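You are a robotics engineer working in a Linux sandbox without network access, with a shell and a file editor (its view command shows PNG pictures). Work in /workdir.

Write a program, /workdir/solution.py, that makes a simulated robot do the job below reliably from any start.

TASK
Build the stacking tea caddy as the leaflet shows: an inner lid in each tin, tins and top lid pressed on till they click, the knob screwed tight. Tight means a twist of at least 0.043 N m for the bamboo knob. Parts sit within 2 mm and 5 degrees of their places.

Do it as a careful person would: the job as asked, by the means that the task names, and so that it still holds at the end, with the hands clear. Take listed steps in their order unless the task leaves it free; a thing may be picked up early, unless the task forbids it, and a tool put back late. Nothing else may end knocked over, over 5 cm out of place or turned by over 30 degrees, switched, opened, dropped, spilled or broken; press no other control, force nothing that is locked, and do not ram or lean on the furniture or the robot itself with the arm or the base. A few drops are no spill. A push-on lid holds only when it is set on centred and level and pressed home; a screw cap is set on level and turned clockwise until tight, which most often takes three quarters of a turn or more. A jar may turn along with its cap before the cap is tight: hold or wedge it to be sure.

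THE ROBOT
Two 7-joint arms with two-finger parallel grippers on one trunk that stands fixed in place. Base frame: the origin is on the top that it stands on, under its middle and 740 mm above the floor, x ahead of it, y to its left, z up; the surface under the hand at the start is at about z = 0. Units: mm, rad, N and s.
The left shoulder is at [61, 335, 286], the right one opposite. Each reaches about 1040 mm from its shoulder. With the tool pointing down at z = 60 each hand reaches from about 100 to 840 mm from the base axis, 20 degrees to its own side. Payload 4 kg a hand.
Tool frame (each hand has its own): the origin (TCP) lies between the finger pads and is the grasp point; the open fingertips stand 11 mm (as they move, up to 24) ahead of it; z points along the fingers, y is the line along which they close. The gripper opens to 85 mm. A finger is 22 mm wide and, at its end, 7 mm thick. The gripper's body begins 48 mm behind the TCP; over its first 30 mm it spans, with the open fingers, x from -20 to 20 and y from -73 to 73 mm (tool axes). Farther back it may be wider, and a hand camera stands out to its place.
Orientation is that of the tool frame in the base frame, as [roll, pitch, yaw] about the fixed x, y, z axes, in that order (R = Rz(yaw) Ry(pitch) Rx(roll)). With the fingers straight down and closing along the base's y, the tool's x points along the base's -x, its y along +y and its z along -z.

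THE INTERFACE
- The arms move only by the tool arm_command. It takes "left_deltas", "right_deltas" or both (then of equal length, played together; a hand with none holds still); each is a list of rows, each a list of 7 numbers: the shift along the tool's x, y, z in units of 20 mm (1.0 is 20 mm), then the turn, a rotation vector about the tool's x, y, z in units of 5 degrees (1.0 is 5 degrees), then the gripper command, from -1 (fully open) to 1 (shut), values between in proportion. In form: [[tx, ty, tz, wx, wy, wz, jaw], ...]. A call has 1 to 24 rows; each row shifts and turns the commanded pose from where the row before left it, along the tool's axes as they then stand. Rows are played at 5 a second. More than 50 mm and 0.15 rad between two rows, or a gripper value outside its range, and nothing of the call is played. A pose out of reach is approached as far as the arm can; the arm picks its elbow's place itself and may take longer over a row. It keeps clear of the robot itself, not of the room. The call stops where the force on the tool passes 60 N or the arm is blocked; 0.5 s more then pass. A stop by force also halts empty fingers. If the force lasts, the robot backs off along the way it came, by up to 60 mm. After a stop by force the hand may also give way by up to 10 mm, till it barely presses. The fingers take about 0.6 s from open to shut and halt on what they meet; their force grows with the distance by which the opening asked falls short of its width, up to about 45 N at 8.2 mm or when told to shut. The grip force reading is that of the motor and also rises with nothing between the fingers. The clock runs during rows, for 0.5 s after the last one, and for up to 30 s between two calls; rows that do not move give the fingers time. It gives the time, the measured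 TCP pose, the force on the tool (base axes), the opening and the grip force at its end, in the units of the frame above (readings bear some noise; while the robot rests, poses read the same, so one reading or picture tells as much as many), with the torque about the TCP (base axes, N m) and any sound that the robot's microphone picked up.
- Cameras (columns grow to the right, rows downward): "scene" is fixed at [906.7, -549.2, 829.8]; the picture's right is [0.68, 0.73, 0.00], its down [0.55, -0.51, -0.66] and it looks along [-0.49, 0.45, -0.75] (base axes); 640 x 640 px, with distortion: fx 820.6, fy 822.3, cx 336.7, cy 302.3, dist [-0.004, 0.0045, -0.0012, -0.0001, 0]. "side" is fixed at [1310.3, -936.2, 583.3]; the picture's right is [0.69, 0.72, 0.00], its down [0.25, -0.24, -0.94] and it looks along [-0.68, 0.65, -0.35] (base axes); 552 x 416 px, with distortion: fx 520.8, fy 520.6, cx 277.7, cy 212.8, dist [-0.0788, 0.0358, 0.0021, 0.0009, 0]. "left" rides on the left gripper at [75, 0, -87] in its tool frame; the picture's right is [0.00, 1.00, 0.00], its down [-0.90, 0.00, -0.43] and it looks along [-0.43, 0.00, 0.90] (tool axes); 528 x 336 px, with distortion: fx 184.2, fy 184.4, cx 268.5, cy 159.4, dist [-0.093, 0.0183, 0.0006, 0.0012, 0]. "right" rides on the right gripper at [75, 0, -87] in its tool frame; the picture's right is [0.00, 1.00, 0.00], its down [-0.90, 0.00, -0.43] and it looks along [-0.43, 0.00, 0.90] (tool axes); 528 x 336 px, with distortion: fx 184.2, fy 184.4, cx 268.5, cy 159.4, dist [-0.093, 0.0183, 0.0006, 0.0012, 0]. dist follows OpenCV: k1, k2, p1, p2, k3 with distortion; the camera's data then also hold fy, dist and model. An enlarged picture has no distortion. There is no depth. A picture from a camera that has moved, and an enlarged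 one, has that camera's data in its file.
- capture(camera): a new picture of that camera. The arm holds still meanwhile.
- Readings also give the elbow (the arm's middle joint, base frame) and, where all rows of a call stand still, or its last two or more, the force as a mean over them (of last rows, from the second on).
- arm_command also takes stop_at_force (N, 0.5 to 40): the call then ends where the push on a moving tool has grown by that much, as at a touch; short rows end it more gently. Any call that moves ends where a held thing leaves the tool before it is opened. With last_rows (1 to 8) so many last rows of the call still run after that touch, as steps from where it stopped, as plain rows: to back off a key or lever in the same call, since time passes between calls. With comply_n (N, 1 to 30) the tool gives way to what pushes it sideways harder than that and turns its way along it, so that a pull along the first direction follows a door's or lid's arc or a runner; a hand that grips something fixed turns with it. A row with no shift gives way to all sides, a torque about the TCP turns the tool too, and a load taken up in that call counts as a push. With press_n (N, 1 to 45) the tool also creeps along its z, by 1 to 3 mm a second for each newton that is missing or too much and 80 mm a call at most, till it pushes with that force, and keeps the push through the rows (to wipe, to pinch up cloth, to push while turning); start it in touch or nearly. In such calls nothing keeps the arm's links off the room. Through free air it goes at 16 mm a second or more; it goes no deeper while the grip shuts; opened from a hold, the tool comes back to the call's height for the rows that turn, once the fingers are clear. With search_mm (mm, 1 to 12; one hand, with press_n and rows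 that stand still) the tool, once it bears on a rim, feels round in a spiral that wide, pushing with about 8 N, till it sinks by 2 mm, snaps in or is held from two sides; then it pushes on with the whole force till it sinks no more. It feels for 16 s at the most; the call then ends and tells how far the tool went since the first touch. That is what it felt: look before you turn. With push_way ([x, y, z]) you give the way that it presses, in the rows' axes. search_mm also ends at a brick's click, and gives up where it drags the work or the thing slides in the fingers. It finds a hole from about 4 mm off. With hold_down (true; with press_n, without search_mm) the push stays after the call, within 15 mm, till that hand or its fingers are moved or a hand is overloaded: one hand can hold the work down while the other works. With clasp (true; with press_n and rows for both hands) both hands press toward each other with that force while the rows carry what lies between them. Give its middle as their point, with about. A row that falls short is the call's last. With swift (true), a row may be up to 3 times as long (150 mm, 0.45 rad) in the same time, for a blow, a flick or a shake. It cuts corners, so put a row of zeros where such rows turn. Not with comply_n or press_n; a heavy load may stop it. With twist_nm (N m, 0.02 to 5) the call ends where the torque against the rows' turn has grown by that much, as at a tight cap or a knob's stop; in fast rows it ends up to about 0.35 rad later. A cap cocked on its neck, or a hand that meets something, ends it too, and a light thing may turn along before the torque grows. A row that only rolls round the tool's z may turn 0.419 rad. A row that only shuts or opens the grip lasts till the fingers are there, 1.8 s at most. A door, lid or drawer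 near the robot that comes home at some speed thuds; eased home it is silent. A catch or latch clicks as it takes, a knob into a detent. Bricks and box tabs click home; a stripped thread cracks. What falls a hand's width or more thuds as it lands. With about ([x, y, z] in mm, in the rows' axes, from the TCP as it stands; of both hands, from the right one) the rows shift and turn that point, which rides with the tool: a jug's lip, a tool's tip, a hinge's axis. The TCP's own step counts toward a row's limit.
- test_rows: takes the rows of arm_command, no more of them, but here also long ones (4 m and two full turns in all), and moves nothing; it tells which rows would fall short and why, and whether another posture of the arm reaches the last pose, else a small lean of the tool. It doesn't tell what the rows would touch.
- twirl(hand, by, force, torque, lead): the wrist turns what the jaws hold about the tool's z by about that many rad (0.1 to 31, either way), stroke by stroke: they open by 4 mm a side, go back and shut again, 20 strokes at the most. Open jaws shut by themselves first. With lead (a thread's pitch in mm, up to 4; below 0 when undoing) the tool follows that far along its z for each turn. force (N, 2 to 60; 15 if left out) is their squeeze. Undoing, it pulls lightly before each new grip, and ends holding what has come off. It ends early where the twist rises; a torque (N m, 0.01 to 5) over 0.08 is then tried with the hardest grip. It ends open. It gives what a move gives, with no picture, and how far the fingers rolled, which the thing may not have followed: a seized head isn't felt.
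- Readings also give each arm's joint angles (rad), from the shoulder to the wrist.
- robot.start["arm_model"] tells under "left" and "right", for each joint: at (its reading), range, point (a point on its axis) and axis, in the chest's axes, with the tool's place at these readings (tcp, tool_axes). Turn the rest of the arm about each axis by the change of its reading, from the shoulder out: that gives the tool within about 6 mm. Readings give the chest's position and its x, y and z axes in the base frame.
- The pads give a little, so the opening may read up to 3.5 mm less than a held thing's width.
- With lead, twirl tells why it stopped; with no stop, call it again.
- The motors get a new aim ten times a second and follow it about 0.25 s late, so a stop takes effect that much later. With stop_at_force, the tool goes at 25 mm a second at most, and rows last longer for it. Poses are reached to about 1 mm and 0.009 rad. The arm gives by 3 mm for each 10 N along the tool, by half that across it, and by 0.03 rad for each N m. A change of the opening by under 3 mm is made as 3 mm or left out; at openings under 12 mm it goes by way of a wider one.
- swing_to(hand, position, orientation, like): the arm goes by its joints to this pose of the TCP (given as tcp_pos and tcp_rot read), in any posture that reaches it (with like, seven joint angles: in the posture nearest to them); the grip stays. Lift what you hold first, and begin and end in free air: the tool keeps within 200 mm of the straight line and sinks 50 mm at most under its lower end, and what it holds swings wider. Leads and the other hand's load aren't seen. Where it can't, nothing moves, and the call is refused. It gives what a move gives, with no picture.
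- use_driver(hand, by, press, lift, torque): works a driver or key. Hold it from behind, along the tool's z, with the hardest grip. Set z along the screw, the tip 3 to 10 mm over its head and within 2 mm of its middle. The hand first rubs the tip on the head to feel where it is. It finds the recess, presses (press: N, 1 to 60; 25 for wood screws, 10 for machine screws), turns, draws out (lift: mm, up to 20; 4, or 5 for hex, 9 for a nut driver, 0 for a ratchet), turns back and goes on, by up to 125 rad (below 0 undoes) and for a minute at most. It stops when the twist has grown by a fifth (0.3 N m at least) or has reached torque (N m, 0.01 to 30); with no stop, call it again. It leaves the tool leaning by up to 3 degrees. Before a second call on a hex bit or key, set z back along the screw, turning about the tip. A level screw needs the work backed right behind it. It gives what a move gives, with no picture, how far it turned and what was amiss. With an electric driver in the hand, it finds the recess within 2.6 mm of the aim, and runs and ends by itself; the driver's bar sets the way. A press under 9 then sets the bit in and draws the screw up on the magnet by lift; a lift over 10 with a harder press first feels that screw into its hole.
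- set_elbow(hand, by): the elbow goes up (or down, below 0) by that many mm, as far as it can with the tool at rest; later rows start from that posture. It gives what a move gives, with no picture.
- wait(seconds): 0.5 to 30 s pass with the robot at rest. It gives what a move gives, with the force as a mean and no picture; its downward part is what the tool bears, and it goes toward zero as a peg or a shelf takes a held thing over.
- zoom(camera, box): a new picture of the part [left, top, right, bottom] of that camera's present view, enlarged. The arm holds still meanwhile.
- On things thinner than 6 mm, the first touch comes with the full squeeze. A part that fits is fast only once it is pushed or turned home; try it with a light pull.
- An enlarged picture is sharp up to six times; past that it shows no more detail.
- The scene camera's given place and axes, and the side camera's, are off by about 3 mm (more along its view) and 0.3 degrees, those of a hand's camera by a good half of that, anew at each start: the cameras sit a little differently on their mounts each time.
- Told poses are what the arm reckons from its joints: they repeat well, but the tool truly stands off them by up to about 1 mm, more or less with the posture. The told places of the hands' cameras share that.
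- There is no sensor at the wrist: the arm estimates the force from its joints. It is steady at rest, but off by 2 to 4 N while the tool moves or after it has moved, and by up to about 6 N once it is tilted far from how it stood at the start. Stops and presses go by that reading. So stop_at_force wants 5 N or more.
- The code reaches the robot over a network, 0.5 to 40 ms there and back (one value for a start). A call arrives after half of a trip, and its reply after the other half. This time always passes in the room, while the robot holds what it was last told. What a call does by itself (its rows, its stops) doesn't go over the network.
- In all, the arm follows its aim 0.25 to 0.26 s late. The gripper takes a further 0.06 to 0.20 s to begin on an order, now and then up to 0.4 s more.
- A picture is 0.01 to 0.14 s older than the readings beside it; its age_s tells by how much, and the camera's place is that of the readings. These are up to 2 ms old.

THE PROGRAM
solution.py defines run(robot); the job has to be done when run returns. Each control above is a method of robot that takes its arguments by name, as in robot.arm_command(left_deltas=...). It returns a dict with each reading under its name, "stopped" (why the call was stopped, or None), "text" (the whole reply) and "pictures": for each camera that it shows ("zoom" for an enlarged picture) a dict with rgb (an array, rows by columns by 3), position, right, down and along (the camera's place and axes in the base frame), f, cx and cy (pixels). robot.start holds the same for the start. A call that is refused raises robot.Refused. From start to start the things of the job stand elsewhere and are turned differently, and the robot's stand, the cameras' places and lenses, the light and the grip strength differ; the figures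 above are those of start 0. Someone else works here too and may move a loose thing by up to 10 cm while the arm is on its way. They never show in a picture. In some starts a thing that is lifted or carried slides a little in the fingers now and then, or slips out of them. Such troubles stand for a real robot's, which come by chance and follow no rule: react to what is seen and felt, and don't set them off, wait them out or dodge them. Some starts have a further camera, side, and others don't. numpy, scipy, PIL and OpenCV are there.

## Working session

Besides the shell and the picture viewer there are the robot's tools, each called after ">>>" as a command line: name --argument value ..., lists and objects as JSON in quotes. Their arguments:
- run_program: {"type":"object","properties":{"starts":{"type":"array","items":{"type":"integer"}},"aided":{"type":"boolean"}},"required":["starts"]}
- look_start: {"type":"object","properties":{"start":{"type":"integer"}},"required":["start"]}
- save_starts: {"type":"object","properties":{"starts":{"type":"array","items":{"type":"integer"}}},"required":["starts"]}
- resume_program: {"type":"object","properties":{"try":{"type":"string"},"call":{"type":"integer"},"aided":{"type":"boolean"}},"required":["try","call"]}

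Start 0 reads:
clock: 0.0
left_tcp_pos: [439.7, 133.1, 260.6]
left_tcp_rot: [-3.141, 0.0, 3.14]
left_force: [0.0, 0.0, 0.0]
left_wrist_torque: [0.0, 0.0, 0.0]
left_gripper_width: 85.3
left_gripper_force: 0.1
left_joint angles: [0.108, 0.375, -0.515, 1.604, 0.194, 1.215, 2.482]
left_elbow: [211.0, 320.1, 679.0]
right_tcp_pos: [457.2, -294.1, 309.1]
right_tcp_rot: [3.141, 0.0, 3.141]
right_force: [0.0, 0.0, 0.0]
right_wrist_torque: [0.0, 0.0, 0.0]
right_gripper_width: 85.3
right_gripper_force: 0.1
right_joint angles: [-0.773, 0.635, -1.494, 1.567, 0.634, 1.527, 2.407]
right_elbow: [227.1, -509.1, 628.0]
chest position: [-0.1, -0.0, 285.8]
chest axes: [[1.0, -0.0002, 0.0], [0.0002, 1.0, 0.0], [0.0, 0.0, 1.0]]
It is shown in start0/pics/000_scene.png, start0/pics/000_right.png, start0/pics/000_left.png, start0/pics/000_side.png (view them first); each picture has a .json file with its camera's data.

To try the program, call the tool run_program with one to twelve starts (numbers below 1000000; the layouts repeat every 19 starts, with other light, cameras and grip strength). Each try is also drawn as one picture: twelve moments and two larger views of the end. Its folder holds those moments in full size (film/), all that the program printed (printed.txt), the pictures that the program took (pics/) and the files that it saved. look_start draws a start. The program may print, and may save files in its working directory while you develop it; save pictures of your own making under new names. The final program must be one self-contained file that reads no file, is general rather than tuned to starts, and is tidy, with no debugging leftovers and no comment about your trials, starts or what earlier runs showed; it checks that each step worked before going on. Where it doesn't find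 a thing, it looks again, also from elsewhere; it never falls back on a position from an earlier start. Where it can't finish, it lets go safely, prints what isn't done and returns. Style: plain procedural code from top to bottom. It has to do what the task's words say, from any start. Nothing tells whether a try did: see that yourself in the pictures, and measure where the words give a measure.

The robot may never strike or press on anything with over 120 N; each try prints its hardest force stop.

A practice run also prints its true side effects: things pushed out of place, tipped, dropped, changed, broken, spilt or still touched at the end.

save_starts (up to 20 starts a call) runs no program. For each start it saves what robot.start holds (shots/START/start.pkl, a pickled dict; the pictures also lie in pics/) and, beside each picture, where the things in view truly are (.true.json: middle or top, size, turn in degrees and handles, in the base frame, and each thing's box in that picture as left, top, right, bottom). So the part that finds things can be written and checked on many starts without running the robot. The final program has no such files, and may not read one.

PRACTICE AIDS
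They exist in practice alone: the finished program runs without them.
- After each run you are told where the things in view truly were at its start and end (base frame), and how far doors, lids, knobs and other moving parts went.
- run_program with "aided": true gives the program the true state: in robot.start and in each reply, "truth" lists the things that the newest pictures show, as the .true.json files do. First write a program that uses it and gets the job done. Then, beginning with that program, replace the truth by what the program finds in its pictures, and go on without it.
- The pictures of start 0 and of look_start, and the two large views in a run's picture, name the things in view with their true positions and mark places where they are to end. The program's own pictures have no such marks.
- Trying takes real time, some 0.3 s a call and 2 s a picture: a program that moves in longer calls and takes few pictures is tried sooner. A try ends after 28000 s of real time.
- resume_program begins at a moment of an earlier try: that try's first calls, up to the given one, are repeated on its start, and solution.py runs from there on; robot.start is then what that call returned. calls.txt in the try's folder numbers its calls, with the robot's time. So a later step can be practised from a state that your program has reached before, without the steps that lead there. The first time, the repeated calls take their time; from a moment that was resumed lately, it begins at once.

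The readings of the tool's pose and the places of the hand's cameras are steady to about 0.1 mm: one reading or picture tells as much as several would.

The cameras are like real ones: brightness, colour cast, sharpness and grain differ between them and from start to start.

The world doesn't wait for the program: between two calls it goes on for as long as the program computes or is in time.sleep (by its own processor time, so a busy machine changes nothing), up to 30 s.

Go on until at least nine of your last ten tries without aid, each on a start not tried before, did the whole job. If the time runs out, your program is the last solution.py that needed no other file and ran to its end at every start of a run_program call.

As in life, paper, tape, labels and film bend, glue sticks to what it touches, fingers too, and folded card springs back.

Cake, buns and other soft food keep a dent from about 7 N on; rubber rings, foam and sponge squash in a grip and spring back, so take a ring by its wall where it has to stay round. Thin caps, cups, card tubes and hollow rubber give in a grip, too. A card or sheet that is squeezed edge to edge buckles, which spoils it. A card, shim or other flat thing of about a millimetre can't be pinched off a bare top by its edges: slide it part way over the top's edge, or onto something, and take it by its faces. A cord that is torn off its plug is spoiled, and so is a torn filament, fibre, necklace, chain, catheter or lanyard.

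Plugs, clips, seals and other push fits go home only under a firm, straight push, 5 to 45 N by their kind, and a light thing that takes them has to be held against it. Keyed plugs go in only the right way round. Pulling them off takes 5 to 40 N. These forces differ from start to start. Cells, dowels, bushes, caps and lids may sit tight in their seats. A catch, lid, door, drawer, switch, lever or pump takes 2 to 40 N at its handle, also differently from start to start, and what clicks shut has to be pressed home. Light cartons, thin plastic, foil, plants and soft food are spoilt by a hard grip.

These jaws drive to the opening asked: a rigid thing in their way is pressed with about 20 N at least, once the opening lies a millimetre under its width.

```bash
cd /workdir && ls -laR . | head -50 && for f in start0/pics/*.json; do echo $f; cat $f; echo; done; nproc; free -g; python3 -c "import cv2, scipy, numpy; print(cv2.__version__, scipy.__version__, numpy.__version__)"
```

```text
.:
total 16
drwxr-xr-x  4 agent agent 4096 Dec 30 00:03 .
drwxr-xr-x 22 root  root  4096 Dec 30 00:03 ..
drwxr-xr-x  2 agent agent 4096 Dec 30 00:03 pics
drwxr-xr-x  3 agent agent 4096 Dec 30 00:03 start0

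./pics:
total 8
drwxr-xr-x 2 agent agent 4096 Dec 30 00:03 .
drwxr-xr-x 4 agent agent 4096 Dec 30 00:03 ..

./start0:
total 12
drwxr-xr-x 3 agent agent 4096 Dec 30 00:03 .
drwxr-xr-x 4 agent agent 4096 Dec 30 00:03 ..
drwxr-xr-x 2 agent agent 4096 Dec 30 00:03 pics

./start0/pics:
total 1304
drwxr-xr-x 2 agent agent   4096 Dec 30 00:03 .
drwxr-xr-x 3 agent agent   4096 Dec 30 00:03 ..
-rw-r--r-- 1 agent agent    266 Jan  1  1970 000_left.json
-rw-r--r-- 1 agent agent 286515 Jan  1  1970 000_left.png
-rw-r--r-- 1 agent agent    269 Jan  1  1970 000_right.json
-rw-r--r-- 1 agent agent 216221 Jan  1  1970 000_right.png
-rw-r--r-- 1 agent agent    272 Jan  1  1970 000_scene.json
-rw-r--r-- 1 agent agent 495256 Jan  1  1970 000_scene.png
-rw-r--r-- 1 agent agent    273 Jan  1  1970 000_side.json
-rw-r--r-- 1 agent agent 308444 Jan  1  1970 000_side.png
start0/pics/000_left.json
{"position": [365.2, 132.5, 347.3], "right": [0.0025, 1.0, 0.0003], "down": [0.9023, -0.0025, 0.431], "along": [0.431, -0.0008, -0.9023], "f": 184.2, "cx": 268.5, "cy": 159.4, "fy": 184.4, "dist": [-0.093, 0.0183, 0.0006, 0.0012, 0], "model": "radial", "age_s": 0.1}
start0/pics/000_right.json
{"position": [382.3, -294.7, 396.4], "right": [0.0017, 1.0, 0.0006], "down": [0.9024, -0.0017, 0.431], "along": [0.431, -0.0002, -0.9024], "f": 184.2, "cx": 268.5, "cy": 159.4, "fy": 184.4, "dist": [-0.093, 0.0183, 0.0006, 0.0012, 0], "model": "radial", "age_s": 0.109}
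start0/pics/000_scene.json
{"position": [906.7, -549.2, 829.8], "right": [0.6822, 0.7311, 0.0], "down": [0.5465, -0.5099, -0.6643], "along": [-0.4857, 0.4532, -0.7474], "f": 820.6, "cx": 336.7, "cy": 302.3, "fy": 822.3, "dist": [-0.004, 0.0045, -0.0012, -0.0001, 0], "model": "radial", "age_s": 0.1}
start0/pics/000_side.json
{"position": [1310.3, -936.2, 583.3], "right": [0.6894, 0.7244, 0.0], "down": [0.252, -0.2398, -0.9376], "along": [-0.6792, 0.6463, -0.3478], "f": 520.8, "cx": 277.7, "cy": 212.8, "fy": 520.6, "dist": [-0.0788, 0.0358, 0.0021, 0.0009, 0], "model": "radial", "age_s": 0.093}
2
               total        used        free      shared  buff/cache   available
Mem:               3           0           3           0           0           3
Swap:              0           0           0
4.12.0 1.16.1 2.3.5
```

View /workdir/start0/pics/000_scene.png

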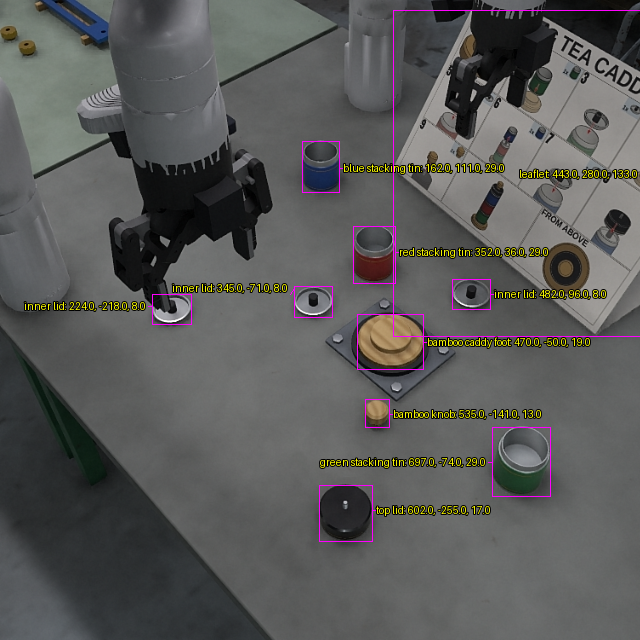

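View /workdir/start0/pics/000_right.png

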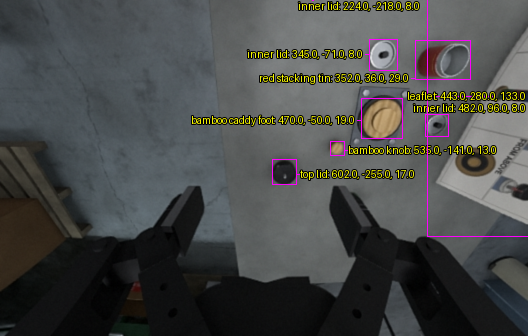

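View /workdir/start0/pics/000_left.png

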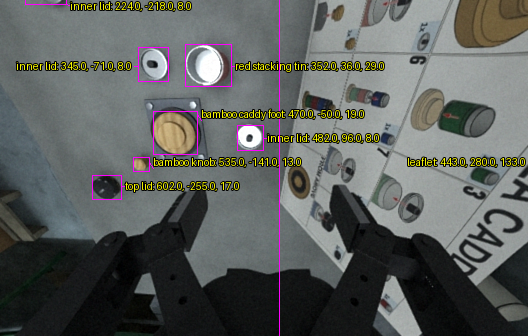

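View /workdir/start0/pics/000_side.png

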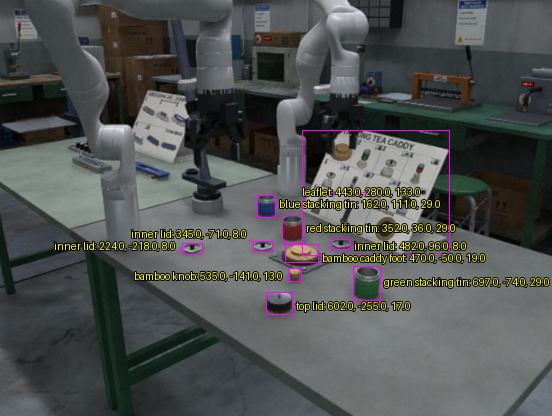

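>>> save_starts --starts '[0,1,2,3,4,5,6,7,8,9,10,11,12,13,14,15,16,17,18]'

```text
shots/0: start.pkl, pics/000_scene.true.json, pics/000_right.true.json, pics/000_left.true.json, pics/000_side.true.json
shots/1: start.pkl, pics/000_scene.true.json, pics/000_right.true.json, pics/000_left.true.json, pics/000_side.true.json
shots/2: start.pkl, pics/000_scene.true.json, pics/000_right.true.json, pics/000_left.true.json, pics/000_side.true.json
shots/3: start.pkl, pics/000_scene.true.json, pics/000_right.true.json, pics/000_left.true.json, pics/000_side.true.json
shots/4: start.pkl, pics/000_scene.true.json, pics/000_right.true.json, pics/000_left.true.json, pics/000_side.true.json
shots/5: start.pkl, pics/000_scene.true.json, pics/000_right.true.json, pics/000_left.true.json, pics/000_side.true.json
shots/6: start.pkl, pics/000_scene.true.json, pics/000_right.true.json, pics/000_left.true.json, pics/000_side.true.json
shots/7: start.pkl, pics/000_scene.true.json, pics/000_right.true.json, pics/000_left.true.json, pics/000_side.true.json
shots/8: start.pkl, pics/000_scene.true.json, pics/000_right.true.json, pics/000_left.true.json, pics/000_side.true.json
shots/9: start.pkl, pics/000_scene.true.json, pics/000_right.true.json, pics/000_left.true.json, pics/000_side.true.json
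shots/10: start.pkl, pics/000_scene.true.json, pics/000_right.true.json, pics/000_left.true.json, pics/000_side.true.json
shots/11: start.pkl, pics/000_scene.true.json, pics/000_right.true.json, pics/000_left.true.json, pics/000_side.true.json
shots/12: start.pkl, pics/000_scene.true.json, pics/000_right.true.json, pics/000_left.true.json, pics/000_side.true.json
shots/13: start.pkl, pics/000_scene.true.json, pics/000_right.true.json, pics/000_left.true.json, pics/000_side.true.json
shots/14: start.pkl, pics/000_scene.true.json, pics/000_right.true.json, pics/000_left.true.json, pics/000_side.true.json
shots/15: start.pkl, pics/000_scene.true.json, pics/000_right.true.json, pics/000_left.true.json, pics/000_side.true.json
shots/16: start.pkl, pics/000_scene.true.json, pics/000_right.true.json, pics/000_left.true.json, pics/000_side.true.json
shots/17: start.pkl, pics/000_scene.true.json, pics/000_right.true.json, pics/000_left.true.json, pics/000_side.true.json
shots/18: start.pkl, pics/000_scene.true.json, pics/000_right.true.json, pics/000_left.true.json, pics/000_side.true.json
```

```bash
cd /workdir && ls shots/0 shots/0/pics && cat shots/0/pics/000_scene.true.json && python3 -c "
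import pickle
s=pickle.load(open('shots/0/start.pkl','rb'))
for k,v in s.items():
    if k=='pictures':
        for c,p in v.items(): print(c,{a:(b if a!='rgb' else b.shape) for a,b in p.items()})
    else: print(k,':',v)
"
```

```text
shots/0:
pics
start.pkl

shots/0/pics:
000_left.json
000_left.png
000_left.true.json
000_right.json
000_right.png
000_right.true.json
000_scene.json
000_scene.png
000_scene.true.json
000_side.json
000_side.png
000_side.true.json
{"time_s": 0.0, "things": [{"name": "inner lid", "centre": [345.0, -71.0, 8.0], "size": [52.0, 52.0, 16.0], "yaw": -67.0, "tilt": 0, "foot_top_z": [0.0, 16.0], "box": [294, 286, 332, 317]}, {"name": "inner lid", "centre": [224.0, -218.0, 8.0], "size": [52.0, 52.0, 16.0], "yaw": 43.0, "tilt": 0, "foot_top_z": [0.0, 16.0], "box": [152, 294, 191, 324]}, {"name": "inner lid", "centre": [482.0, 96.0, 8.0], "size": [52.0, 52.0, 16.0], "yaw": 34.0, "tilt": 0, "foot_top_z": [0.0, 16.0], "box": [452, 279, 490, 309]}, {"name": "green stacking tin", "centre": [697.0, -74.0, 29.0], "size": [57.0, 57.0, 57.0], "yaw": 17.0, "tilt": 0, "foot_top_z": [0.0, 57.0], "box": [492, 427, 550, 496]}, {"name": "red stacking tin", "centre": [352.0, 36.0, 29.0], "size": [57.0, 57.0, 57.0], "yaw": 36.0, "tilt": 0, "foot_top_z": [0.0, 57.0], "box": [353, 226, 395, 283]}, {"name": "blue stacking tin", "centre": [162.0, 111.0, 29.0], "size": [57.0, 57.0, 57.0], "yaw": 9.0, "tilt": 0, "foot_top_z": [0.0, 57.0], "box": [302, 141, 339, 192]}, {"name": "top lid", "centre": [602.0, -255.0, 17.0], "size": [57.0, 57.0, 33.0], "yaw": -81.0, "tilt": 0, "foot_top_z": [0.0, 33.0], "box": [319, 485, 372, 541]}, {"name": "bamboo knob", "centre": [535.0, -141.0, 13.0], "size": [28.0, 28.0, 25.0], "yaw": -171.0, "tilt": 0, "foot_top_z": [0.0, 25.0], "box": [365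, 399, 389, 427]}, {"name": "leaflet", "centre": [443.0, 280.0, 133.0], "size": [420.0, 193.0, 265.0], "yaw": -7.0, "tilt": 0, "foot_top_z": [0.0, 265.0], "box": [393, 10, 677, 336]}, {"name": "bamboo caddy foot", "centre": [470.0, -50.0, 19.0], "size": [84.0, 84.0, 25.0], "yaw": 0.0, "tilt": 0, "foot_top_z": [6.0, 31.0], "box": [357, 314, 423, 369]}]}stopped : None
text : clock: 0.0
left_tcp_pos: [439.7, 133.1, 260.6]
left_tcp_rot: [-3.141, 0.0, 3.14]
left_force: [0.0, 0.0, 0.0]
left_wrist_torque: [0.0, 0.0, 0.0]
left_gripper_width: 85.3
left_gripper_force: 0.1
left_joint angles: [0.108, 0.375, -0.515, 1.604, 0.194, 1.215, 2.482]
left_elbow: [211.0, 320.1, 679.0]
right_tcp_pos: [457.2, -294.1, 309.1]
right_tcp_rot: [3.141, 0.0, 3.141]
right_force: [0.0, 0.0, 0.0]
right_wrist_torque: [0.0, 0.0, 0.0]
right_gripper_width: 85.3
right_gripper_force: 0.1
right_joint angles: [-0.773, 0.635, -1.494, 1.567, 0.634, 1.527, 2.407]
right_elbow: [227.1, -509.1, 628.0]
chest position: [-0.1, -0.0, 285.8]
chest axes: [[1.0, -0.0002, 0.0], [0.0002, 1.0, 0.0], [0.0, 0.0, 1.0]]
clock : 0.0
left_tcp_pos : [439.7, 133.1, 260.6]
left_tcp_rot : [-3.141, 0.0, 3.14]
left_force : [0.0, 0.0, 0.0]
left_wrist_torque : [0.0, 0.0, 0.0]
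left_gripper_width : 85.3
left_gripper_force : 0.1
left_joint angles : [0.108, 0.375, -0.515, 1.604, 0.194, 1.215, 2.482]
left_elbow : [211.0, 320.1, 679.0]
right_tcp_pos : [457.2, -294.1, 309.1]
right_tcp_rot : [3.141, 0.0, 3.141]
right_force : [0.0, 0.0, 0.0]
right_wrist_torque : [0.0, 0.0, 0.0]
right_gripper_width : 85.3
right_gripper_force : 0.1
right_joint angles : [-0.773, 0.635, -1.494, 1.567, 0.634, 1.527, 2.407]
right_elbow : [227.1, -509.1, 628.0]
chest position : [-0.1, -0.0, 285.8]
chest axes : [[1.0, -0.0002, 0.0], [0.0002, 1.0, 0.0], [0.0, 0.0, 1.0]]
scene {'position': array([ 906.7, -549.2,  829.8]), 'right': array([0.6822, 0.7311, 0.    ]), 'down': array([ 0.5465, -0.5099, -0.6643]), 'along': array([-0.4857,  0.4532, -0.7474]), 'f': 820.6, 'cx': 336.7, 'cy': 302.3, 'fy': 822.3, 'dist': array([-0.004 ,  0.0045, -0.0012, -0.0001,  0.    ]), 'model': 'radial', 'age_s': 0.1, 'rgb': (640, 640, 3)}
right {'position': array([ 382.3, -294.7,  396.4]), 'right': array([1.7e-03, 1.0e+00, 6.0e-04]), 'down': array([ 0.9024, -0.0017,  0.431 ]), 'along': array([ 4.310e-01, -2.000e-04, -9.024e-01]), 'f': 184.2, 'cx': 268.5, 'cy': 159.4, 'fy': 184.4, 'dist': array([-0.093 ,  0.0183,  0.0006,  0.0012,  0.    ]), 'model': 'radial', 'age_s': 0.109, 'rgb': (336, 528, 3)}
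left {'position': array([365.2, 132.5, 347.3]), 'right': array([2.5e-03, 1.0e+00, 3.0e-04]), 'down': array([ 0.9023, -0.0025,  0.431 ]), 'along': array([ 4.310e-01, -8.000e-04, -9.023e-01]), 'f': 184.2, 'cx': 268.5, 'cy': 159.4, 'fy': 184.4, 'dist': array([-0.093 ,  0.0183,  0.0006,  0.0012,  0.    ]), 'model': 'radial', 'age_s': 0.1, 'rgb': (336, 528, 3)}
side {'position': array([1310.3, -936.2,  583.3]), 'right': array([0.6894, 0.7244, 0.    ]), 'down': array([ 0.252 , -0.2398, -0.9376]), 'along': array([-0.6792,  0.6463, -0.3478]), 'f': 520.8, 'cx': 277.7, 'cy': 212.8, 'fy': 520.6, 'dist': array([-0.0788,  0.0358,  0.0021,  0.0009,  0.    ]), 'model': 'radial', 'age_s': 0.093, 'rgb': (416, 552, 3)}
arm_model : {'left': {'at': [0.10856, 0.37472, -0.5147, 1.60308, 0.19338, 1.21423, 2.48133], 'range': [[-3.05433, 3.05433], [-2.19911, 2.19911], [-3.05433, 3.05433], [0.03491, 2.53073], [-3.05433, 3.05433], [-2.04204, 2.04204], [-3.05433, 3.05433]], 'point': [[60.0, 330.0, -128.3], [60.6, 335.3, 0.0], [137.8, 333.3, 195.8], [210.8, 319.8, 392.8], [361.5, 194.6, 321.3], [439.8, 133.5, 284.4], [439.8, 133.3, 116.9]], 'axis': [[0.0, 0.0, -1.0], [0.1084, 0.9941, 0.0], [0.3638, -0.0397, 0.9306], [0.5498, 0.8156, -0.1801], [0.7398, -0.5756, -0.3484], [0.6141, 0.7892, 0.0001], [0.0006, -0.0004, -1.0]], 'slides': [False, False, False, False, False, False, False], 'tcp': [439.8, 133.3, -25.1], 'tool_axes': [[-1.0, 0.0009, -0.0006], [0.0009, 1.0, -0.0004], [0.0006, -0.0004, -1.0]]}, 'right': {'at': [-0.77248, 0.63495, -1.49418, 1.56696, 0.6339, 1.52769, 2.40716], 'range': [[-3.05433, 3.05433], [-2.19911, 2.19911], [-3.05433, 3.05433], [0.03491, 2.53073], [-3.05433, 3.05433], [-2.04204, 2.04204], [-3.05433, 3.05433]], 'point': [[60.0, -330.0, -128.3], [56.2, -333.8, 0.0], [141.2, -425.5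, 169.4], [227.2, -508.7, 342.6], [378.5, -365.2, 337.5], [456.9, -294.2, 333.0], [456.9, -294.0, 165.6]], 'axis': [[0.0, 0.0, 1.0], [0.6979, 0.7162, 0.0], [-0.4248, 0.4139, -0.8051], [-0.5215, 0.6151, 0.5914], [-0.7416, -0.6695, 0.0424], [-0.6701, 0.7423, -0.0004], [-0.0008, -0.0001, 1.0]], 'slides': [False, False, False, False, False, False, False], 'tcp': [457.0, -294.0, 23.5], 'tool_axes': [[-1.0, 0.0001, -0.0008], [0.0001, 1.0, 0.0002], [0.0008, 0.0001, -1.0]]}}
```

```bash
cd /workdir && python3 -c "
import json,pickle,glob
import numpy as np
for i in range(19):
    s=pickle.load(open(f'shots/{i}/start.pkl','rb'))
    th={}
    for f in glob.glob(f'shots/{i}/pics/*.true.json'):
        for t in json.load(open(f))['things']:
            th[(t['name'],tuple(t['centre']))]=t
    print('---',i,s['left_tcp_pos'],s['right_tcp_pos'],s['chest position'],list(s['pictures']), s['pictures']['scene']['position'], s['pictures']['scene']['f'],s['pictures']['scene']['rgb'].shape, s['pictures']['left']['f'])
    for k in sorted(th):
        t=th[k]; print('   ',t['name'],t['centre'],t['size'],t['yaw'],t['tilt'],t['foot_top_z'], [ (a,b) for a,b in t.items() if a not in ('name','centre','size','yaw','tilt','foot_top_z','box')])
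"
python3 -c "
from PIL import Image
import numpy as np
for part,(a,b) in enumerate([(0,6),(6,12),(12,19)]):
    n=b-a
    W=Image.new('RGB',(640*(4 if n>6 else 3),640*2))
    c=4 if n>6 else 3
    for k,i in enumerate(range(a,b)):
        W.paste(Image.open(f'/workdir/shots/{i}/pics/000_scene.png'),(640*(k%c),640*(k//c)))
    W.save(f'/tmp/m{part}.png')
"
```

```text
--- 0 [439.7, 133.1, 260.6] [457.2, -294.1, 309.1] [-0.1, -0.0, 285.8] ['scene', 'right', 'left', 'side'] [ 906.7 -549.2  829.8] 820.6 (640, 640, 3) 184.2
    bamboo caddy foot [470.0, -50.0, 19.0] [84.0, 84.0, 25.0] 0.0 0 [6.0, 31.0] []
    bamboo knob [535.0, -141.0, 13.0] [28.0, 28.0, 25.0] -171.0 0 [0.0, 25.0] []
    blue stacking tin [162.0, 111.0, 29.0] [57.0, 57.0, 57.0] 9.0 0 [0.0, 57.0] []
    green stacking tin [697.0, -74.0, 29.0] [57.0, 57.0, 57.0] 17.0 0 [0.0, 57.0] []
    inner lid [224.0, -218.0, 8.0] [52.0, 52.0, 16.0] 43.0 0 [0.0, 16.0] []
    inner lid [345.0, -71.0, 8.0] [52.0, 52.0, 16.0] -67.0 0 [0.0, 16.0] []
    inner lid [482.0, 96.0, 8.0] [52.0, 52.0, 16.0] 34.0 0 [0.0, 16.0] []
    leaflet [443.0, 280.0, 133.0] [420.0, 193.0, 265.0] -7.0 0 [0.0, 265.0] []
    red stacking tin [352.0, 36.0, 29.0] [57.0, 57.0, 57.0] 36.0 0 [0.0, 57.0] []
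    top lid [602.0, -255.0, 17.0] [57.0, 57.0, 33.0] -81.0 0 [0.0, 33.0] []
--- 1 [446.7, 110.2, 260.6] [476.1, -261.5, 308.9] [0.1, -0.0, 285.8] ['scene', 'right', 'left', 'side'] [-238.1 -208.4  639.1] 600.7 (640, 640, 3) 184.2
    bamboo caddy foot [470.0, -50.0, 19.0] [84.0, 84.0, 25.0] 0.0 0 [6.0, 31.0] []
    bamboo knob [677.0, -258.0, 13.0] [28.0, 28.0, 25.0] 132.0 0 [0.0, 25.0] []
    blue stacking tin [257.0, -177.0, 29.0] [57.0, 57.0, 57.0] -126.0 0 [0.0, 57.0] []
    green stacking tin [686.0, -144.0, 29.0] [57.0, 57.0, 57.0] 7.0 0 [0.0, 57.0] []
    inner lid [211.0, 12.0, 8.0] [52.0, 52.0, 16.0] 96.0 0 [0.0, 16.0] []
    inner lid [316.0, -81.0, 8.0] [52.0, 52.0, 16.0] 159.0 0 [0.0, 16.0] []
    inner lid [553.0, 86.0, 8.0] [52.0, 52.0, 16.0] 26.0 0 [0.0, 16.0] []
    leaflet [453.0, 277.0, 133.0] [420.0, 193.0, 265.0] -3.0 0 [0.0, 265.0] []
    red stacking tin [413.0, 99.0, 29.0] [57.0, 57.0, 57.0] 154.0 0 [0.0, 57.0] []
    top lid [508.0, -192.0, 17.0] [57.0, 57.0, 33.0] -56.0 0 [0.0, 33.0] []
--- 2 [431.5, 157.9, 272.9] [489.1, -238.1, 289.3] [0.1, -0.0, 285.9] ['scene', 'right', 'left', 'side'] [-139.  -380.9  685.4] 848.6 (640, 640, 3) 184.2
    bamboo caddy foot [470.0, -50.0, 19.0] [84.0, 84.0, 25.0] 0.0 0 [6.0, 31.0] []
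    bamboo knob [593.0, 1.0, 13.0] [28.0, 28.0, 25.0] -67.0 0 [0.0, 25.0] []
    blue stacking tin [221.0, 16.0, 29.0] [57.0, 57.0, 57.0] 16.0 0 [0.0, 57.0] []
    green stacking tin [757.0, 72.0, 29.0] [57.0, 57.0, 57.0] 71.0 0 [0.0, 57.0] []
    inner lid [329.0, -224.0, 8.0] [52.0, 52.0, 16.0] 108.0 0 [0.0, 16.0] []
    inner lid [365.0, 65.0, 8.0] [52.0, 52.0, 16.0] -144.0 0 [0.0, 16.0] []
    inner lid [470.0, 74.0, 8.0] [52.0, 52.0, 16.0] 57.0 0 [0.0, 16.0] []
    leaflet [555.0, 270.0, 133.0] [420.0, 193.0, 265.0] 2.0 0 [0.0, 265.0] []
    red stacking tin [353.0, -24.0, 29.0] [57.0, 57.0, 57.0] 4.0 0 [0.0, 57.0] []
    top lid [462.0, -163.0, 17.0] [57.0, 57.0, 33.0] 98.0 0 [0.0, 33.0] []
--- 3 [423.3, 180.0, 352.8] [476.4, -262.0, 342.0] [0.2, -0.1, 285.9] ['scene', 'right', 'left', 'side'] [  41.7 -347.4  840.1] 641.1 (640, 640, 3) 184.2
    bamboo caddy foot [520.0, -50.0, 19.0] [84.0, 84.0, 25.0] 0.0 0 [6.0, 31.0] []
    bamboo knob [749.0, -94.0, 13.0] [28.0, 28.0, 25.0] 170.0 0 [0.0, 25.0] []
    blue stacking tin [235.0, 71.0, 29.0] [57.0, 57.0, 57.0] -127.0 0 [0.0, 57.0] []
    green stacking tin [548.0, -176.0, 29.0] [57.0, 57.0, 57.0] -26.0 0 [0.0, 57.0] []
    inner lid [395.0, -134.0, 8.0] [52.0, 52.0, 16.0] -154.0 0 [0.0, 16.0] []
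    inner lid [406.0, -33.0, 8.0] [52.0, 52.0, 16.0] -39.0 0 [0.0, 16.0] []
    inner lid [680.0, -129.0, 8.0] [52.0, 52.0, 16.0] 124.0 0 [0.0, 16.0] []
    leaflet [506.0, 266.0, 133.0] [420.0, 193.0, 265.0] -7.0 0 [0.0, 265.0] []
    red stacking tin [418.0, 81.0, 29.0] [57.0, 57.0, 57.0] -94.0 0 [0.0, 57.0] []
    top lid [676.0, -41.0, 17.0] [57.0, 57.0, 33.0] -179.0 0 [0.0, 33.0] []
--- 4 [455.6, 296.9, 265.1] [440.7, -131.0, 281.5] [-0.0, -0.1, 286.0] ['scene', 'right', 'left', 'side'] [1003.3  355.1  744.3] 700.3 (640, 640, 3) 184.2
    bamboo caddy foot [430.0, 50.0, 19.0] [84.0, 84.0, 25.0] -180.0 0 [6.0, 31.0] []
    bamboo knob [357.0, -66.0, 13.0] [28.0, 28.0, 25.0] 21.0 0 [0.0, 25.0] []
    blue stacking tin [645.0, -60.0, 29.0] [57.0, 57.0, 57.0] 32.0 0 [0.0, 57.0] []
    green stacking tin [214.0, -140.0, 29.0] [57.0, 57.0, 57.0] -14.0 0 [0.0, 57.0] []
    inner lid [248.0, -19.0, 8.0] [52.0, 52.0, 16.0] -34.0 0 [0.0, 16.0] []
    inner lid [565.0, 109.0, 8.0] [52.0, 52.0, 16.0] -107.0 0 [0.0, 16.0] []
    inner lid [666.0, 147.0, 8.0] [52.0, 52.0, 16.0] 151.0 0 [0.0, 16.0] []
    leaflet [511.0, -269.0, 133.0] [420.0, 193.0, 265.0] 171.0 0 [0.0, 265.0] []
    red stacking tin [505.0, -74.0, 29.0] [57.0, 57.0, 57.0] 110.0 0 [0.0, 57.0] []
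    top lid [281.0, 106.0, 17.0] [57.0, 57.0, 33.0] -2.0 0 [0.0, 33.0] []
--- 5 [541.7, 45.3, 330.6] [426.8, -336.4, 293.7] [0.2, -0.2, 285.9] ['scene', 'right', 'left', 'side'] [-144.7 -197.5  738.5] 554.2 (640, 640, 3) 184.2
    bamboo caddy foot [520.0, -50.0, 19.0] [84.0, 84.0, 25.0] 0.0 0 [6.0, 31.0] []
    bamboo knob [671.0, -36.0, 13.0] [28.0, 28.0, 25.0] 20.0 0 [0.0, 25.0] []
    blue stacking tin [525.0, 88.0, 29.0] [57.0, 57.0, 57.0] -136.0 0 [0.0, 57.0] []
    green stacking tin [763.0, 79.0, 29.0] [57.0, 57.0, 57.0] 12.0 0 [0.0, 57.0] []
    inner lid [396.0, 93.0, 8.0] [52.0, 52.0, 16.0] -39.0 0 [0.0, 16.0] []
    inner lid [529.0, -192.0, 8.0] [52.0, 52.0, 16.0] -3.0 0 [0.0, 16.0] []
    inner lid [608.0, -177.0, 8.0] [52.0, 52.0, 16.0] -110.0 0 [0.0, 16.0] []
    leaflet [442.0, 298.0, 133.0] [420.0, 193.0, 265.0] -2.0 0 [0.0, 265.0] []
    red stacking tin [360.0, -182.0, 29.0] [57.0, 57.0, 57.0] -42.0 0 [0.0, 57.0] []
    top lid [721.0, -170.0, 17.0] [57.0, 57.0, 33.0] 3.0 0 [0.0, 33.0] []
--- 6 [540.1, 58.7, 302.8] [498.9, -335.6, 244.1] [0.0, -0.2, 285.9] ['scene', 'right', 'left', 'side'] [1015.4 -292.3  850.7] 572.6 (640, 640, 3) 184.2
    bamboo caddy foot [420.0, -100.0, 19.0] [84.0, 84.0, 25.0] 0.0 0 [6.0, 31.0] []
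    bamboo knob [666.0, 26.0, 13.0] [28.0, 28.0, 25.0] 9.0 0 [0.0, 25.0] []
    blue stacking tin [158.0, 12.0, 29.0] [57.0, 57.0, 57.0] 116.0 0 [0.0, 57.0] []
    green stacking tin [741.0, -100.0, 29.0] [57.0, 57.0, 57.0] -114.0 0 [0.0, 57.0] []
    inner lid [134.0, -158.0, 8.0] [52.0, 52.0, 16.0] 150.0 0 [0.0, 16.0] []
    inner lid [376.0, -327.0, 8.0] [52.0, 52.0, 16.0] -144.0 0 [0.0, 16.0] []
    inner lid [382.0, 15.0, 8.0] [52.0, 52.0, 16.0] 152.0 0 [0.0, 16.0] []
    leaflet [386.0, 232.0, 133.0] [420.0, 193.0, 265.0] 6.0 0 [0.0, 265.0] []
    red stacking tin [248.0, -127.0, 29.0] [57.0, 57.0, 57.0] -176.0 0 [0.0, 57.0] []
    top lid [587.0, -148.0, 17.0] [57.0, 57.0, 33.0] 46.0 0 [0.0, 33.0] []
--- 7 [430.3, 161.4, 304.2] [497.3, -219.7, 301.9] [-0.0, 0.1, 285.7] ['scene', 'right', 'left', 'side'] [1345.  -325.8  963.5] 855.7 (640, 640, 3) 184.2
    bamboo caddy foot [470.0, -50.0, 19.0] [84.0, 84.0, 25.0] 0.0 0 [6.0, 31.0] []
    bamboo knob [499.0, 115.0, 13.0] [28.0, 28.0, 25.0] 28.0 0 [0.0, 25.0] []
    blue stacking tin [195.0, 62.0, 29.0] [57.0, 57.0, 57.0] 148.0 0 [0.0, 57.0] []
    green stacking tin [733.0, 84.0, 29.0] [57.0, 57.0, 57.0] -50.0 0 [0.0, 57.0] []
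    inner lid [299.0, -141.0, 8.0] [52.0, 52.0, 16.0] -141.0 0 [0.0, 16.0] []
    inner lid [436.0, -181.0, 8.0] [52.0, 52.0, 16.0] -28.0 0 [0.0, 16.0] []
    inner lid [678.0, -48.0, 8.0] [52.0, 52.0, 16.0] 112.0 0 [0.0, 16.0] []
    leaflet [463.0, 311.0, 133.0] [420.0, 193.0, 265.0] 3.0 0 [0.0, 265.0] []
    red stacking tin [392.0, 133.0, 29.0] [57.0, 57.0, 57.0] 161.0 0 [0.0, 57.0] []
    top lid [636.0, 94.0, 17.0] [57.0, 57.0, 33.0] -150.0 0 [0.0, 33.0] []
--- 8 [433.3, 152.9, 316.1] [482.8, -250.4, 255.9] [0.0, 0.0, 285.7] ['scene', 'right', 'left', 'side'] [-287.2 -548.  1089.5] 890.2 (640, 640, 3) 184.2
    bamboo caddy foot [250.0, 30.0, 19.0] [84.0, 84.0, 25.0] -90.0 0 [6.0, 31.0] []
    bamboo knob [355.0, 18.0, 13.0] [28.0, 28.0, 25.0] 99.0 0 [0.0, 25.0] []
    blue stacking tin [132.0, 174.0, 29.0] [57.0, 57.0, 57.0] -50.0 0 [0.0, 57.0] []
    green stacking tin [433.0, -112.0, 29.0] [57.0, 57.0, 57.0] 124.0 0 [0.0, 57.0] []
    inner lid [270.0, -224.0, 8.0] [52.0, 52.0, 16.0] 144.0 0 [0.0, 16.0] []
    inner lid [370.0, 191.0, 8.0] [52.0, 52.0, 16.0] -17.0 0 [0.0, 16.0] []
    inner lid [423.0, 274.0, 8.0] [52.0, 52.0, 16.0] 161.0 0 [0.0, 16.0] []
    leaflet [605.0, -99.0, 133.0] [420.0, 193.0, 265.0] -90.0 0 [0.0, 265.0] []
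    red stacking tin [282.0, 170.0, 29.0] [57.0, 57.0, 57.0] 129.0 0 [0.0, 57.0] []
    top lid [395.0, -204.0, 17.0] [57.0, 57.0, 33.0] -157.0 0 [0.0, 33.0] []
--- 9 [436.7, 142.5, 307.8] [554.7, -408.2, 254.5] [0.1, 0.1, 285.6] ['scene', 'right', 'left', 'side'] [1231.2 -374.7  698.7] 729.9 (640, 640, 3) 184.2
    bamboo caddy foot [520.0, -100.0, 19.0] [84.0, 84.0, 25.0] 0.0 0 [6.0, 31.0] []
    bamboo knob [743.0, 27.0, 13.0] [28.0, 28.0, 25.0] -40.0 0 [0.0, 25.0] []
    blue stacking tin [327.0, -315.0, 29.0] [57.0, 57.0, 57.0] 24.0 0 [0.0, 57.0] []
    green stacking tin [871.0, -44.0, 29.0] [57.0, 57.0, 57.0] 22.0 0 [0.0, 57.0] []
    inner lid [275.0, -40.0, 8.0] [52.0, 52.0, 16.0] 28.0 0 [0.0, 16.0] []
    inner lid [389.0, -81.0, 8.0] [52.0, 52.0, 16.0] -154.0 0 [0.0, 16.0] []
    inner lid [425.0, 25.0, 8.0] [52.0, 52.0, 16.0] -122.0 0 [0.0, 16.0] []
    leaflet [547.0, 241.0, 133.0] [420.0, 193.0, 265.0] 0.0 0 [0.0, 265.0] []
    red stacking tin [511.0, -226.0, 29.0] [57.0, 57.0, 57.0] -163.0 0 [0.0, 57.0] []
    top lid [712.0, -58.0, 17.0] [57.0, 57.0, 33.0] 22.0 0 [0.0, 33.0] []
--- 10 [425.0, 174.8, 333.3] [465.2, -281.5, 268.8] [0.1, 0.2, 286.0] ['scene', 'right', 'left', 'side'] [ 973.1 -349.1  810.8] 657.7 (640, 640, 3) 184.2
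    bamboo caddy foot [470.0, -50.0, 19.0] [84.0, 84.0, 25.0] 0.0 0 [6.0, 31.0] []
    bamboo knob [628.0, -140.0, 13.0] [28.0, 28.0, 25.0] 37.0 0 [0.0, 25.0] []
    blue stacking tin [124.0, -34.0, 29.0] [57.0, 57.0, 57.0] -92.0 0 [0.0, 57.0] []
    green stacking tin [751.0, 71.0, 29.0] [57.0, 57.0, 57.0] 133.0 0 [0.0, 57.0] []
    inner lid [303.0, -67.0, 8.0] [52.0, 52.0, 16.0] 113.0 0 [0.0, 16.0] []
    inner lid [312.0, 35.0, 8.0] [52.0, 52.0, 16.0] -113.0 0 [0.0, 16.0] []
    inner lid [499.0, -160.0, 8.0] [52.0, 52.0, 16.0] 36.0 0 [0.0, 16.0] []
    leaflet [485.0, 268.0, 133.0] [420.0, 193.0, 265.0] 1.0 0 [0.0, 265.0] []
    red stacking tin [471.0, 114.0, 29.0] [57.0, 57.0, 57.0] 108.0 0 [0.0, 57.0] []
    top lid [626.0, -61.0, 17.0] [57.0, 57.0, 33.0] 11.0 0 [0.0, 33.0] []
--- 11 [437.4, 141.7, 299.6] [374.2, -267.3, 325.1] [0.1, 0.0, 285.8] ['scene', 'right', 'left', 'side'] [1491.2 -444.6  850.5] 795.3 (640, 640, 3) 184.2
    bamboo caddy foot [470.0, -50.0, 19.0] [84.0, 84.0, 25.0] 0.0 0 [6.0, 31.0] []
    bamboo knob [630.0, -211.0, 13.0] [28.0, 28.0, 25.0] -68.0 0 [0.0, 25.0] []
    blue stacking tin [321.0, 46.0, 29.0] [57.0, 57.0, 57.0] 80.0 0 [0.0, 57.0] []
    green stacking tin [623.0, 68.0, 29.0] [57.0, 57.0, 57.0] 67.0 0 [0.0, 57.0] []
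    inner lid [201.0, -166.0, 8.0] [52.0, 52.0, 16.0] -157.0 0 [0.0, 16.0] []
    inner lid [339.0, -111.0, 8.0] [52.0, 52.0, 16.0] -35.0 0 [0.0, 16.0] []
    inner lid [605.0, -46.0, 8.0] [52.0, 52.0, 16.0] -66.0 0 [0.0, 16.0] []
    leaflet [580.0, 300.0, 133.0] [420.0, 193.0, 265.0] 8.0 0 [0.0, 265.0] []
    red stacking tin [498.0, -218.0, 29.0] [57.0, 57.0, 57.0] -104.0 0 [0.0, 57.0] []
    top lid [737.0, -32.0, 17.0] [57.0, 57.0, 33.0] -84.0 0 [0.0, 33.0] []
--- 12 [437.4, 141.1, 322.5] [418.3, -190.9, 338.2] [-0.0, 0.1, 285.9] ['scene', 'right', 'left', 'side'] [ 893.4 -454.7  751.4] 788.7 (640, 640, 3) 184.2
    bamboo caddy foot [470.0, -50.0, 19.0] [84.0, 84.0, 25.0] 0.0 0 [6.0, 31.0] []
    bamboo knob [585.0, -148.0, 13.0] [28.0, 28.0, 25.0] -95.0 0 [0.0, 25.0] []
    blue stacking tin [124.0, -58.0, 29.0] [57.0, 57.0, 57.0] 31.0 0 [0.0, 57.0] []
    green stacking tin [607.0, 91.0, 29.0] [57.0, 57.0, 57.0] 84.0 0 [0.0, 57.0] []
    inner lid [266.0, -153.0, 8.0] [52.0, 52.0, 16.0] 113.0 0 [0.0, 16.0] []
    inner lid [362.0, 20.0, 8.0] [52.0, 52.0, 16.0] 142.0 0 [0.0, 16.0] []
    inner lid [615.0, 2.0, 8.0] [52.0, 52.0, 16.0] -17.0 0 [0.0, 16.0] []
    leaflet [411.0, 311.0, 133.0] [420.0, 193.0, 265.0] -5.0 0 [0.0, 265.0] []
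    red stacking tin [310.0, 138.0, 29.0] [57.0, 57.0, 57.0] -61.0 0 [0.0, 57.0] []
    top lid [672.0, -117.0, 17.0] [57.0, 57.0, 33.0] -86.0 0 [0.0, 33.0] []
--- 13 [411.1, 205.6, 270.2] [496.4, -222.3, 288.4] [-0.1, 0.1, 285.7] ['scene', 'right', 'left', 'side'] [1236.5 -287.7 1087.7] 885.1 (640, 640, 3) 184.2
    bamboo caddy foot [470.0, -50.0, 19.0] [84.0, 84.0, 25.0] 0.0 0 [6.0, 31.0] []
    bamboo knob [584.0, -119.0, 13.0] [28.0, 28.0, 25.0] 174.0 0 [0.0, 25.0] []
    blue stacking tin [277.0, 96.0, 29.0] [57.0, 57.0, 57.0] 173.0 0 [0.0, 57.0] []
    green stacking tin [713.0, 5.0, 29.0] [57.0, 57.0, 57.0] 161.0 0 [0.0, 57.0] []
    inner lid [199.0, 7.0, 8.0] [52.0, 52.0, 16.0] 113.0 0 [0.0, 16.0] []
    inner lid [334.0, -119.0, 8.0] [52.0, 52.0, 16.0] 109.0 0 [0.0, 16.0] []
    inner lid [618.0, 34.0, 8.0] [52.0, 52.0, 16.0] -169.0 0 [0.0, 16.0] []
    leaflet [551.0, 294.0, 133.0] [420.0, 193.0, 265.0] 6.0 0 [0.0, 265.0] []
    red stacking tin [366.0, 74.0, 29.0] [57.0, 57.0, 57.0] -136.0 0 [0.0, 57.0] []
    top lid [470.0, 108.0, 17.0] [57.0, 57.0, 33.0] -86.0 0 [0.0, 33.0] []
--- 14 [431.9, 157.4, 294.4] [519.4, -339.8, 258.9] [0.1, -0.0, 285.7] ['scene', 'right', 'left', 'side'] [1029.2   43.7  939.3] 597.2 (640, 640, 3) 184.2
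    bamboo caddy foot [420.0, -50.0, 19.0] [84.0, 84.0, 25.0] 0.0 0 [6.0, 31.0] []
    bamboo knob [591.0, 4.0, 14.0] [28.0, 28.0, 25.0] 139.0 90 [-4.0, 32.0] []
    blue stacking tin [240.0, 6.0, 29.0] [57.0, 57.0, 57.0] -44.0 0 [0.0, 57.0] []
    green stacking tin [455.0, -173.0, 29.0] [57.0, 57.0, 57.0] -73.0 0 [0.0, 57.0] []
    inner lid [101.0, -95.0, 8.0] [52.0, 52.0, 16.0] -61.0 0 [0.0, 16.0] []
    inner lid [258.0, -115.0, 8.0] [52.0, 52.0, 16.0] -28.0 0 [0.0, 16.0] []
    inner lid [561.0, -160.0, 8.0] [52.0, 52.0, 16.0] 36.0 0 [0.0, 16.0] []
    leaflet [697.0, 235.0, 20.0] [420.0, 193.0, 265.0] 11.0 120 [-130.0, 170.0] []
    red stacking tin [377.0, 117.0, 29.0] [57.0, 57.0, 57.0] 158.0 0 [0.0, 57.0] []
    top lid [631.0, -53.0, 17.0] [57.0, 57.0, 33.0] -8.0 0 [0.0, 33.0] []
--- 15 [441.9, 127.1, 290.9] [460.9, -288.2, 256.7] [0.1, -0.0, 285.8] ['scene', 'right', 'left', 'side'] [1323.4 -464.3  832.2] 883.0 (640, 640, 3) 184.2
    bamboo caddy foot [470.0, -50.0, 19.0] [84.0, 84.0, 25.0] 0.0 0 [6.0, 31.0] []
    bamboo knob [662.0, -220.0, 13.0] [28.0, 28.0, 25.0] 2.0 0 [0.0, 25.0] []
    blue stacking tin [168.0, -166.0, 29.0] [57.0, 57.0, 57.0] 179.0 0 [0.0, 57.0] []
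    green stacking tin [533.0, -218.0, 29.0] [57.0, 57.0, 57.0] 61.0 0 [0.0, 57.0] []
    inner lid [254.0, -48.0, 8.0] [52.0, 52.0, 16.0] 41.0 0 [0.0, 16.0] []
    inner lid [346.0, -34.0, 8.0] [52.0, 52.0, 16.0] 151.0 0 [0.0, 16.0] []
    inner lid [604.0, -90.0, 8.0] [52.0, 52.0, 16.0] 152.0 0 [0.0, 16.0] []
    leaflet [433.0, 269.0, 133.0] [420.0, 193.0, 265.0] -3.0 0 [0.0, 265.0] []
    red stacking tin [389.0, -191.0, 29.0] [57.0, 57.0, 57.0] 64.0 0 [0.0, 57.0] []
    top lid [417.0, 67.0, 17.0] [57.0, 57.0, 33.0] 120.0 0 [0.0, 33.0] []
--- 16 [415.1, 198.6, 349.4] [438.0, -140.0, 293.9] [0.0, -0.1, 285.7] ['scene', 'right', 'left', 'side'] [1109.8  423.2  668.4] 596.0 (640, 640, 3) 184.2
    bamboo caddy foot [430.0, 50.0, 19.0] [84.0, 84.0, 25.0] -180.0 0 [6.0, 31.0] []
    bamboo knob [248.0, 40.0, 13.0] [28.0, 28.0, 25.0] -86.0 0 [0.0, 25.0] []
    blue stacking tin [773.0, 109.0, 29.0] [57.0, 57.0, 57.0] 25.0 0 [0.0, 57.0] []
    green stacking tin [196.0, 213.0, 29.0] [57.0, 57.0, 57.0] -156.0 0 [0.0, 57.0] []
    inner lid [407.0, 210.0, 8.0] [52.0, 52.0, 16.0] -35.0 0 [0.0, 16.0] []
    inner lid [413.0, -79.0, 8.0] [52.0, 52.0, 16.0] 68.0 0 [0.0, 16.0] []
    inner lid [619.0, -29.0, 8.0] [52.0, 52.0, 16.0] 63.0 0 [0.0, 16.0] []
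    leaflet [511.0, -240.0, 133.0] [420.0, 193.0, 265.0] 176.0 0 [0.0, 265.0] []
    red stacking tin [591.0, 162.0, 29.0] [57.0, 57.0, 57.0] 31.0 0 [0.0, 57.0] []
    top lid [297.0, -54.0, 17.0] [57.0, 57.0, 33.0] -14.0 0 [0.0, 33.0] []
--- 17 [449.5, 97.4, 306.8] [470.5, -272.5, 310.6] [0.2, 0.0, 286.0] ['scene', 'right', 'left', 'side'] [1180.2 -645.6  600.6] 614.2 (640, 640, 3) 184.2
    bamboo caddy foot [520.0, -100.0, 19.0] [84.0, 84.0, 25.0] 0.0 0 [6.0, 31.0] []
    bamboo knob [535.0, 19.0, 13.0] [28.0, 28.0, 25.0] -35.0 0 [0.0, 25.0] []
    blue stacking tin [298.0, 47.0, 29.0] [57.0, 57.0, 57.0] 158.0 0 [0.0, 57.0] []
    green stacking tin [646.0, -58.0, 29.0] [57.0, 57.0, 57.0] 70.0 0 [0.0, 57.0] []
    inner lid [350.0, -167.0, 8.0] [52.0, 52.0, 16.0] -54.0 0 [0.0, 16.0] []
    inner lid [436.0, -244.0, 8.0] [52.0, 52.0, 16.0] 176.0 0 [0.0, 16.0] []
    inner lid [614.0, -215.0, 8.0] [52.0, 52.0, 16.0] 165.0 0 [0.0, 16.0] []
    leaflet [509.0, 241.0, 133.0] [420.0, 193.0, 265.0] -11.0 0 [0.0, 265.0] []
    red stacking tin [448.0, 12.0, 29.0] [57.0, 57.0, 57.0] 12.0 0 [0.0, 57.0] []
    top lid [855.0, -58.0, 17.0] [57.0, 57.0, 33.0] 71.0 0 [0.0, 33.0] []
--- 18 [466.5, 278.9, 329.5] [488.0, -239.0, 279.9] [-0.0, 0.1, 285.8] ['scene', 'right', 'left', 'side'] [  23.1 -338.1  786.6] 631.0 (640, 640, 3) 184.2
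    bamboo caddy foot [470.0, -50.0, 19.0] [84.0, 84.0, 25.0] 0.0 0 [6.0, 31.0] []
    bamboo knob [725.0, 38.0, 13.0] [28.0, 28.0, 25.0] -26.0 0 [0.0, 25.0] []
    blue stacking tin [257.0, 135.0, 29.0] [57.0, 57.0, 57.0] 106.0 0 [0.0, 57.0] []
    green stacking tin [671.0, -209.0, 29.0] [57.0, 57.0, 57.0] -175.0 0 [0.0, 57.0] []
    inner lid [221.0, 40.0, 8.0] [52.0, 52.0, 16.0] -142.0 0 [0.0, 16.0] []
    inner lid [302.0, -45.0, 8.0] [52.0, 52.0, 16.0] -173.0 0 [0.0, 16.0] []
    inner lid [674.0, -47.0, 8.0] [52.0, 52.0, 16.0] -156.0 0 [0.0, 16.0] []
    leaflet [446.0, 313.0, 133.0] [420.0, 193.0, 265.0] 0.0 0 [0.0, 265.0] []
    red stacking tin [441.0, 109.0, 29.0] [57.0, 57.0, 57.0] -77.0 0 [0.0, 57.0] []
    top lid [615.0, 138.0, 17.0] [57.0, 57.0, 33.0] 135.0 0 [0.0, 33.0] []
```

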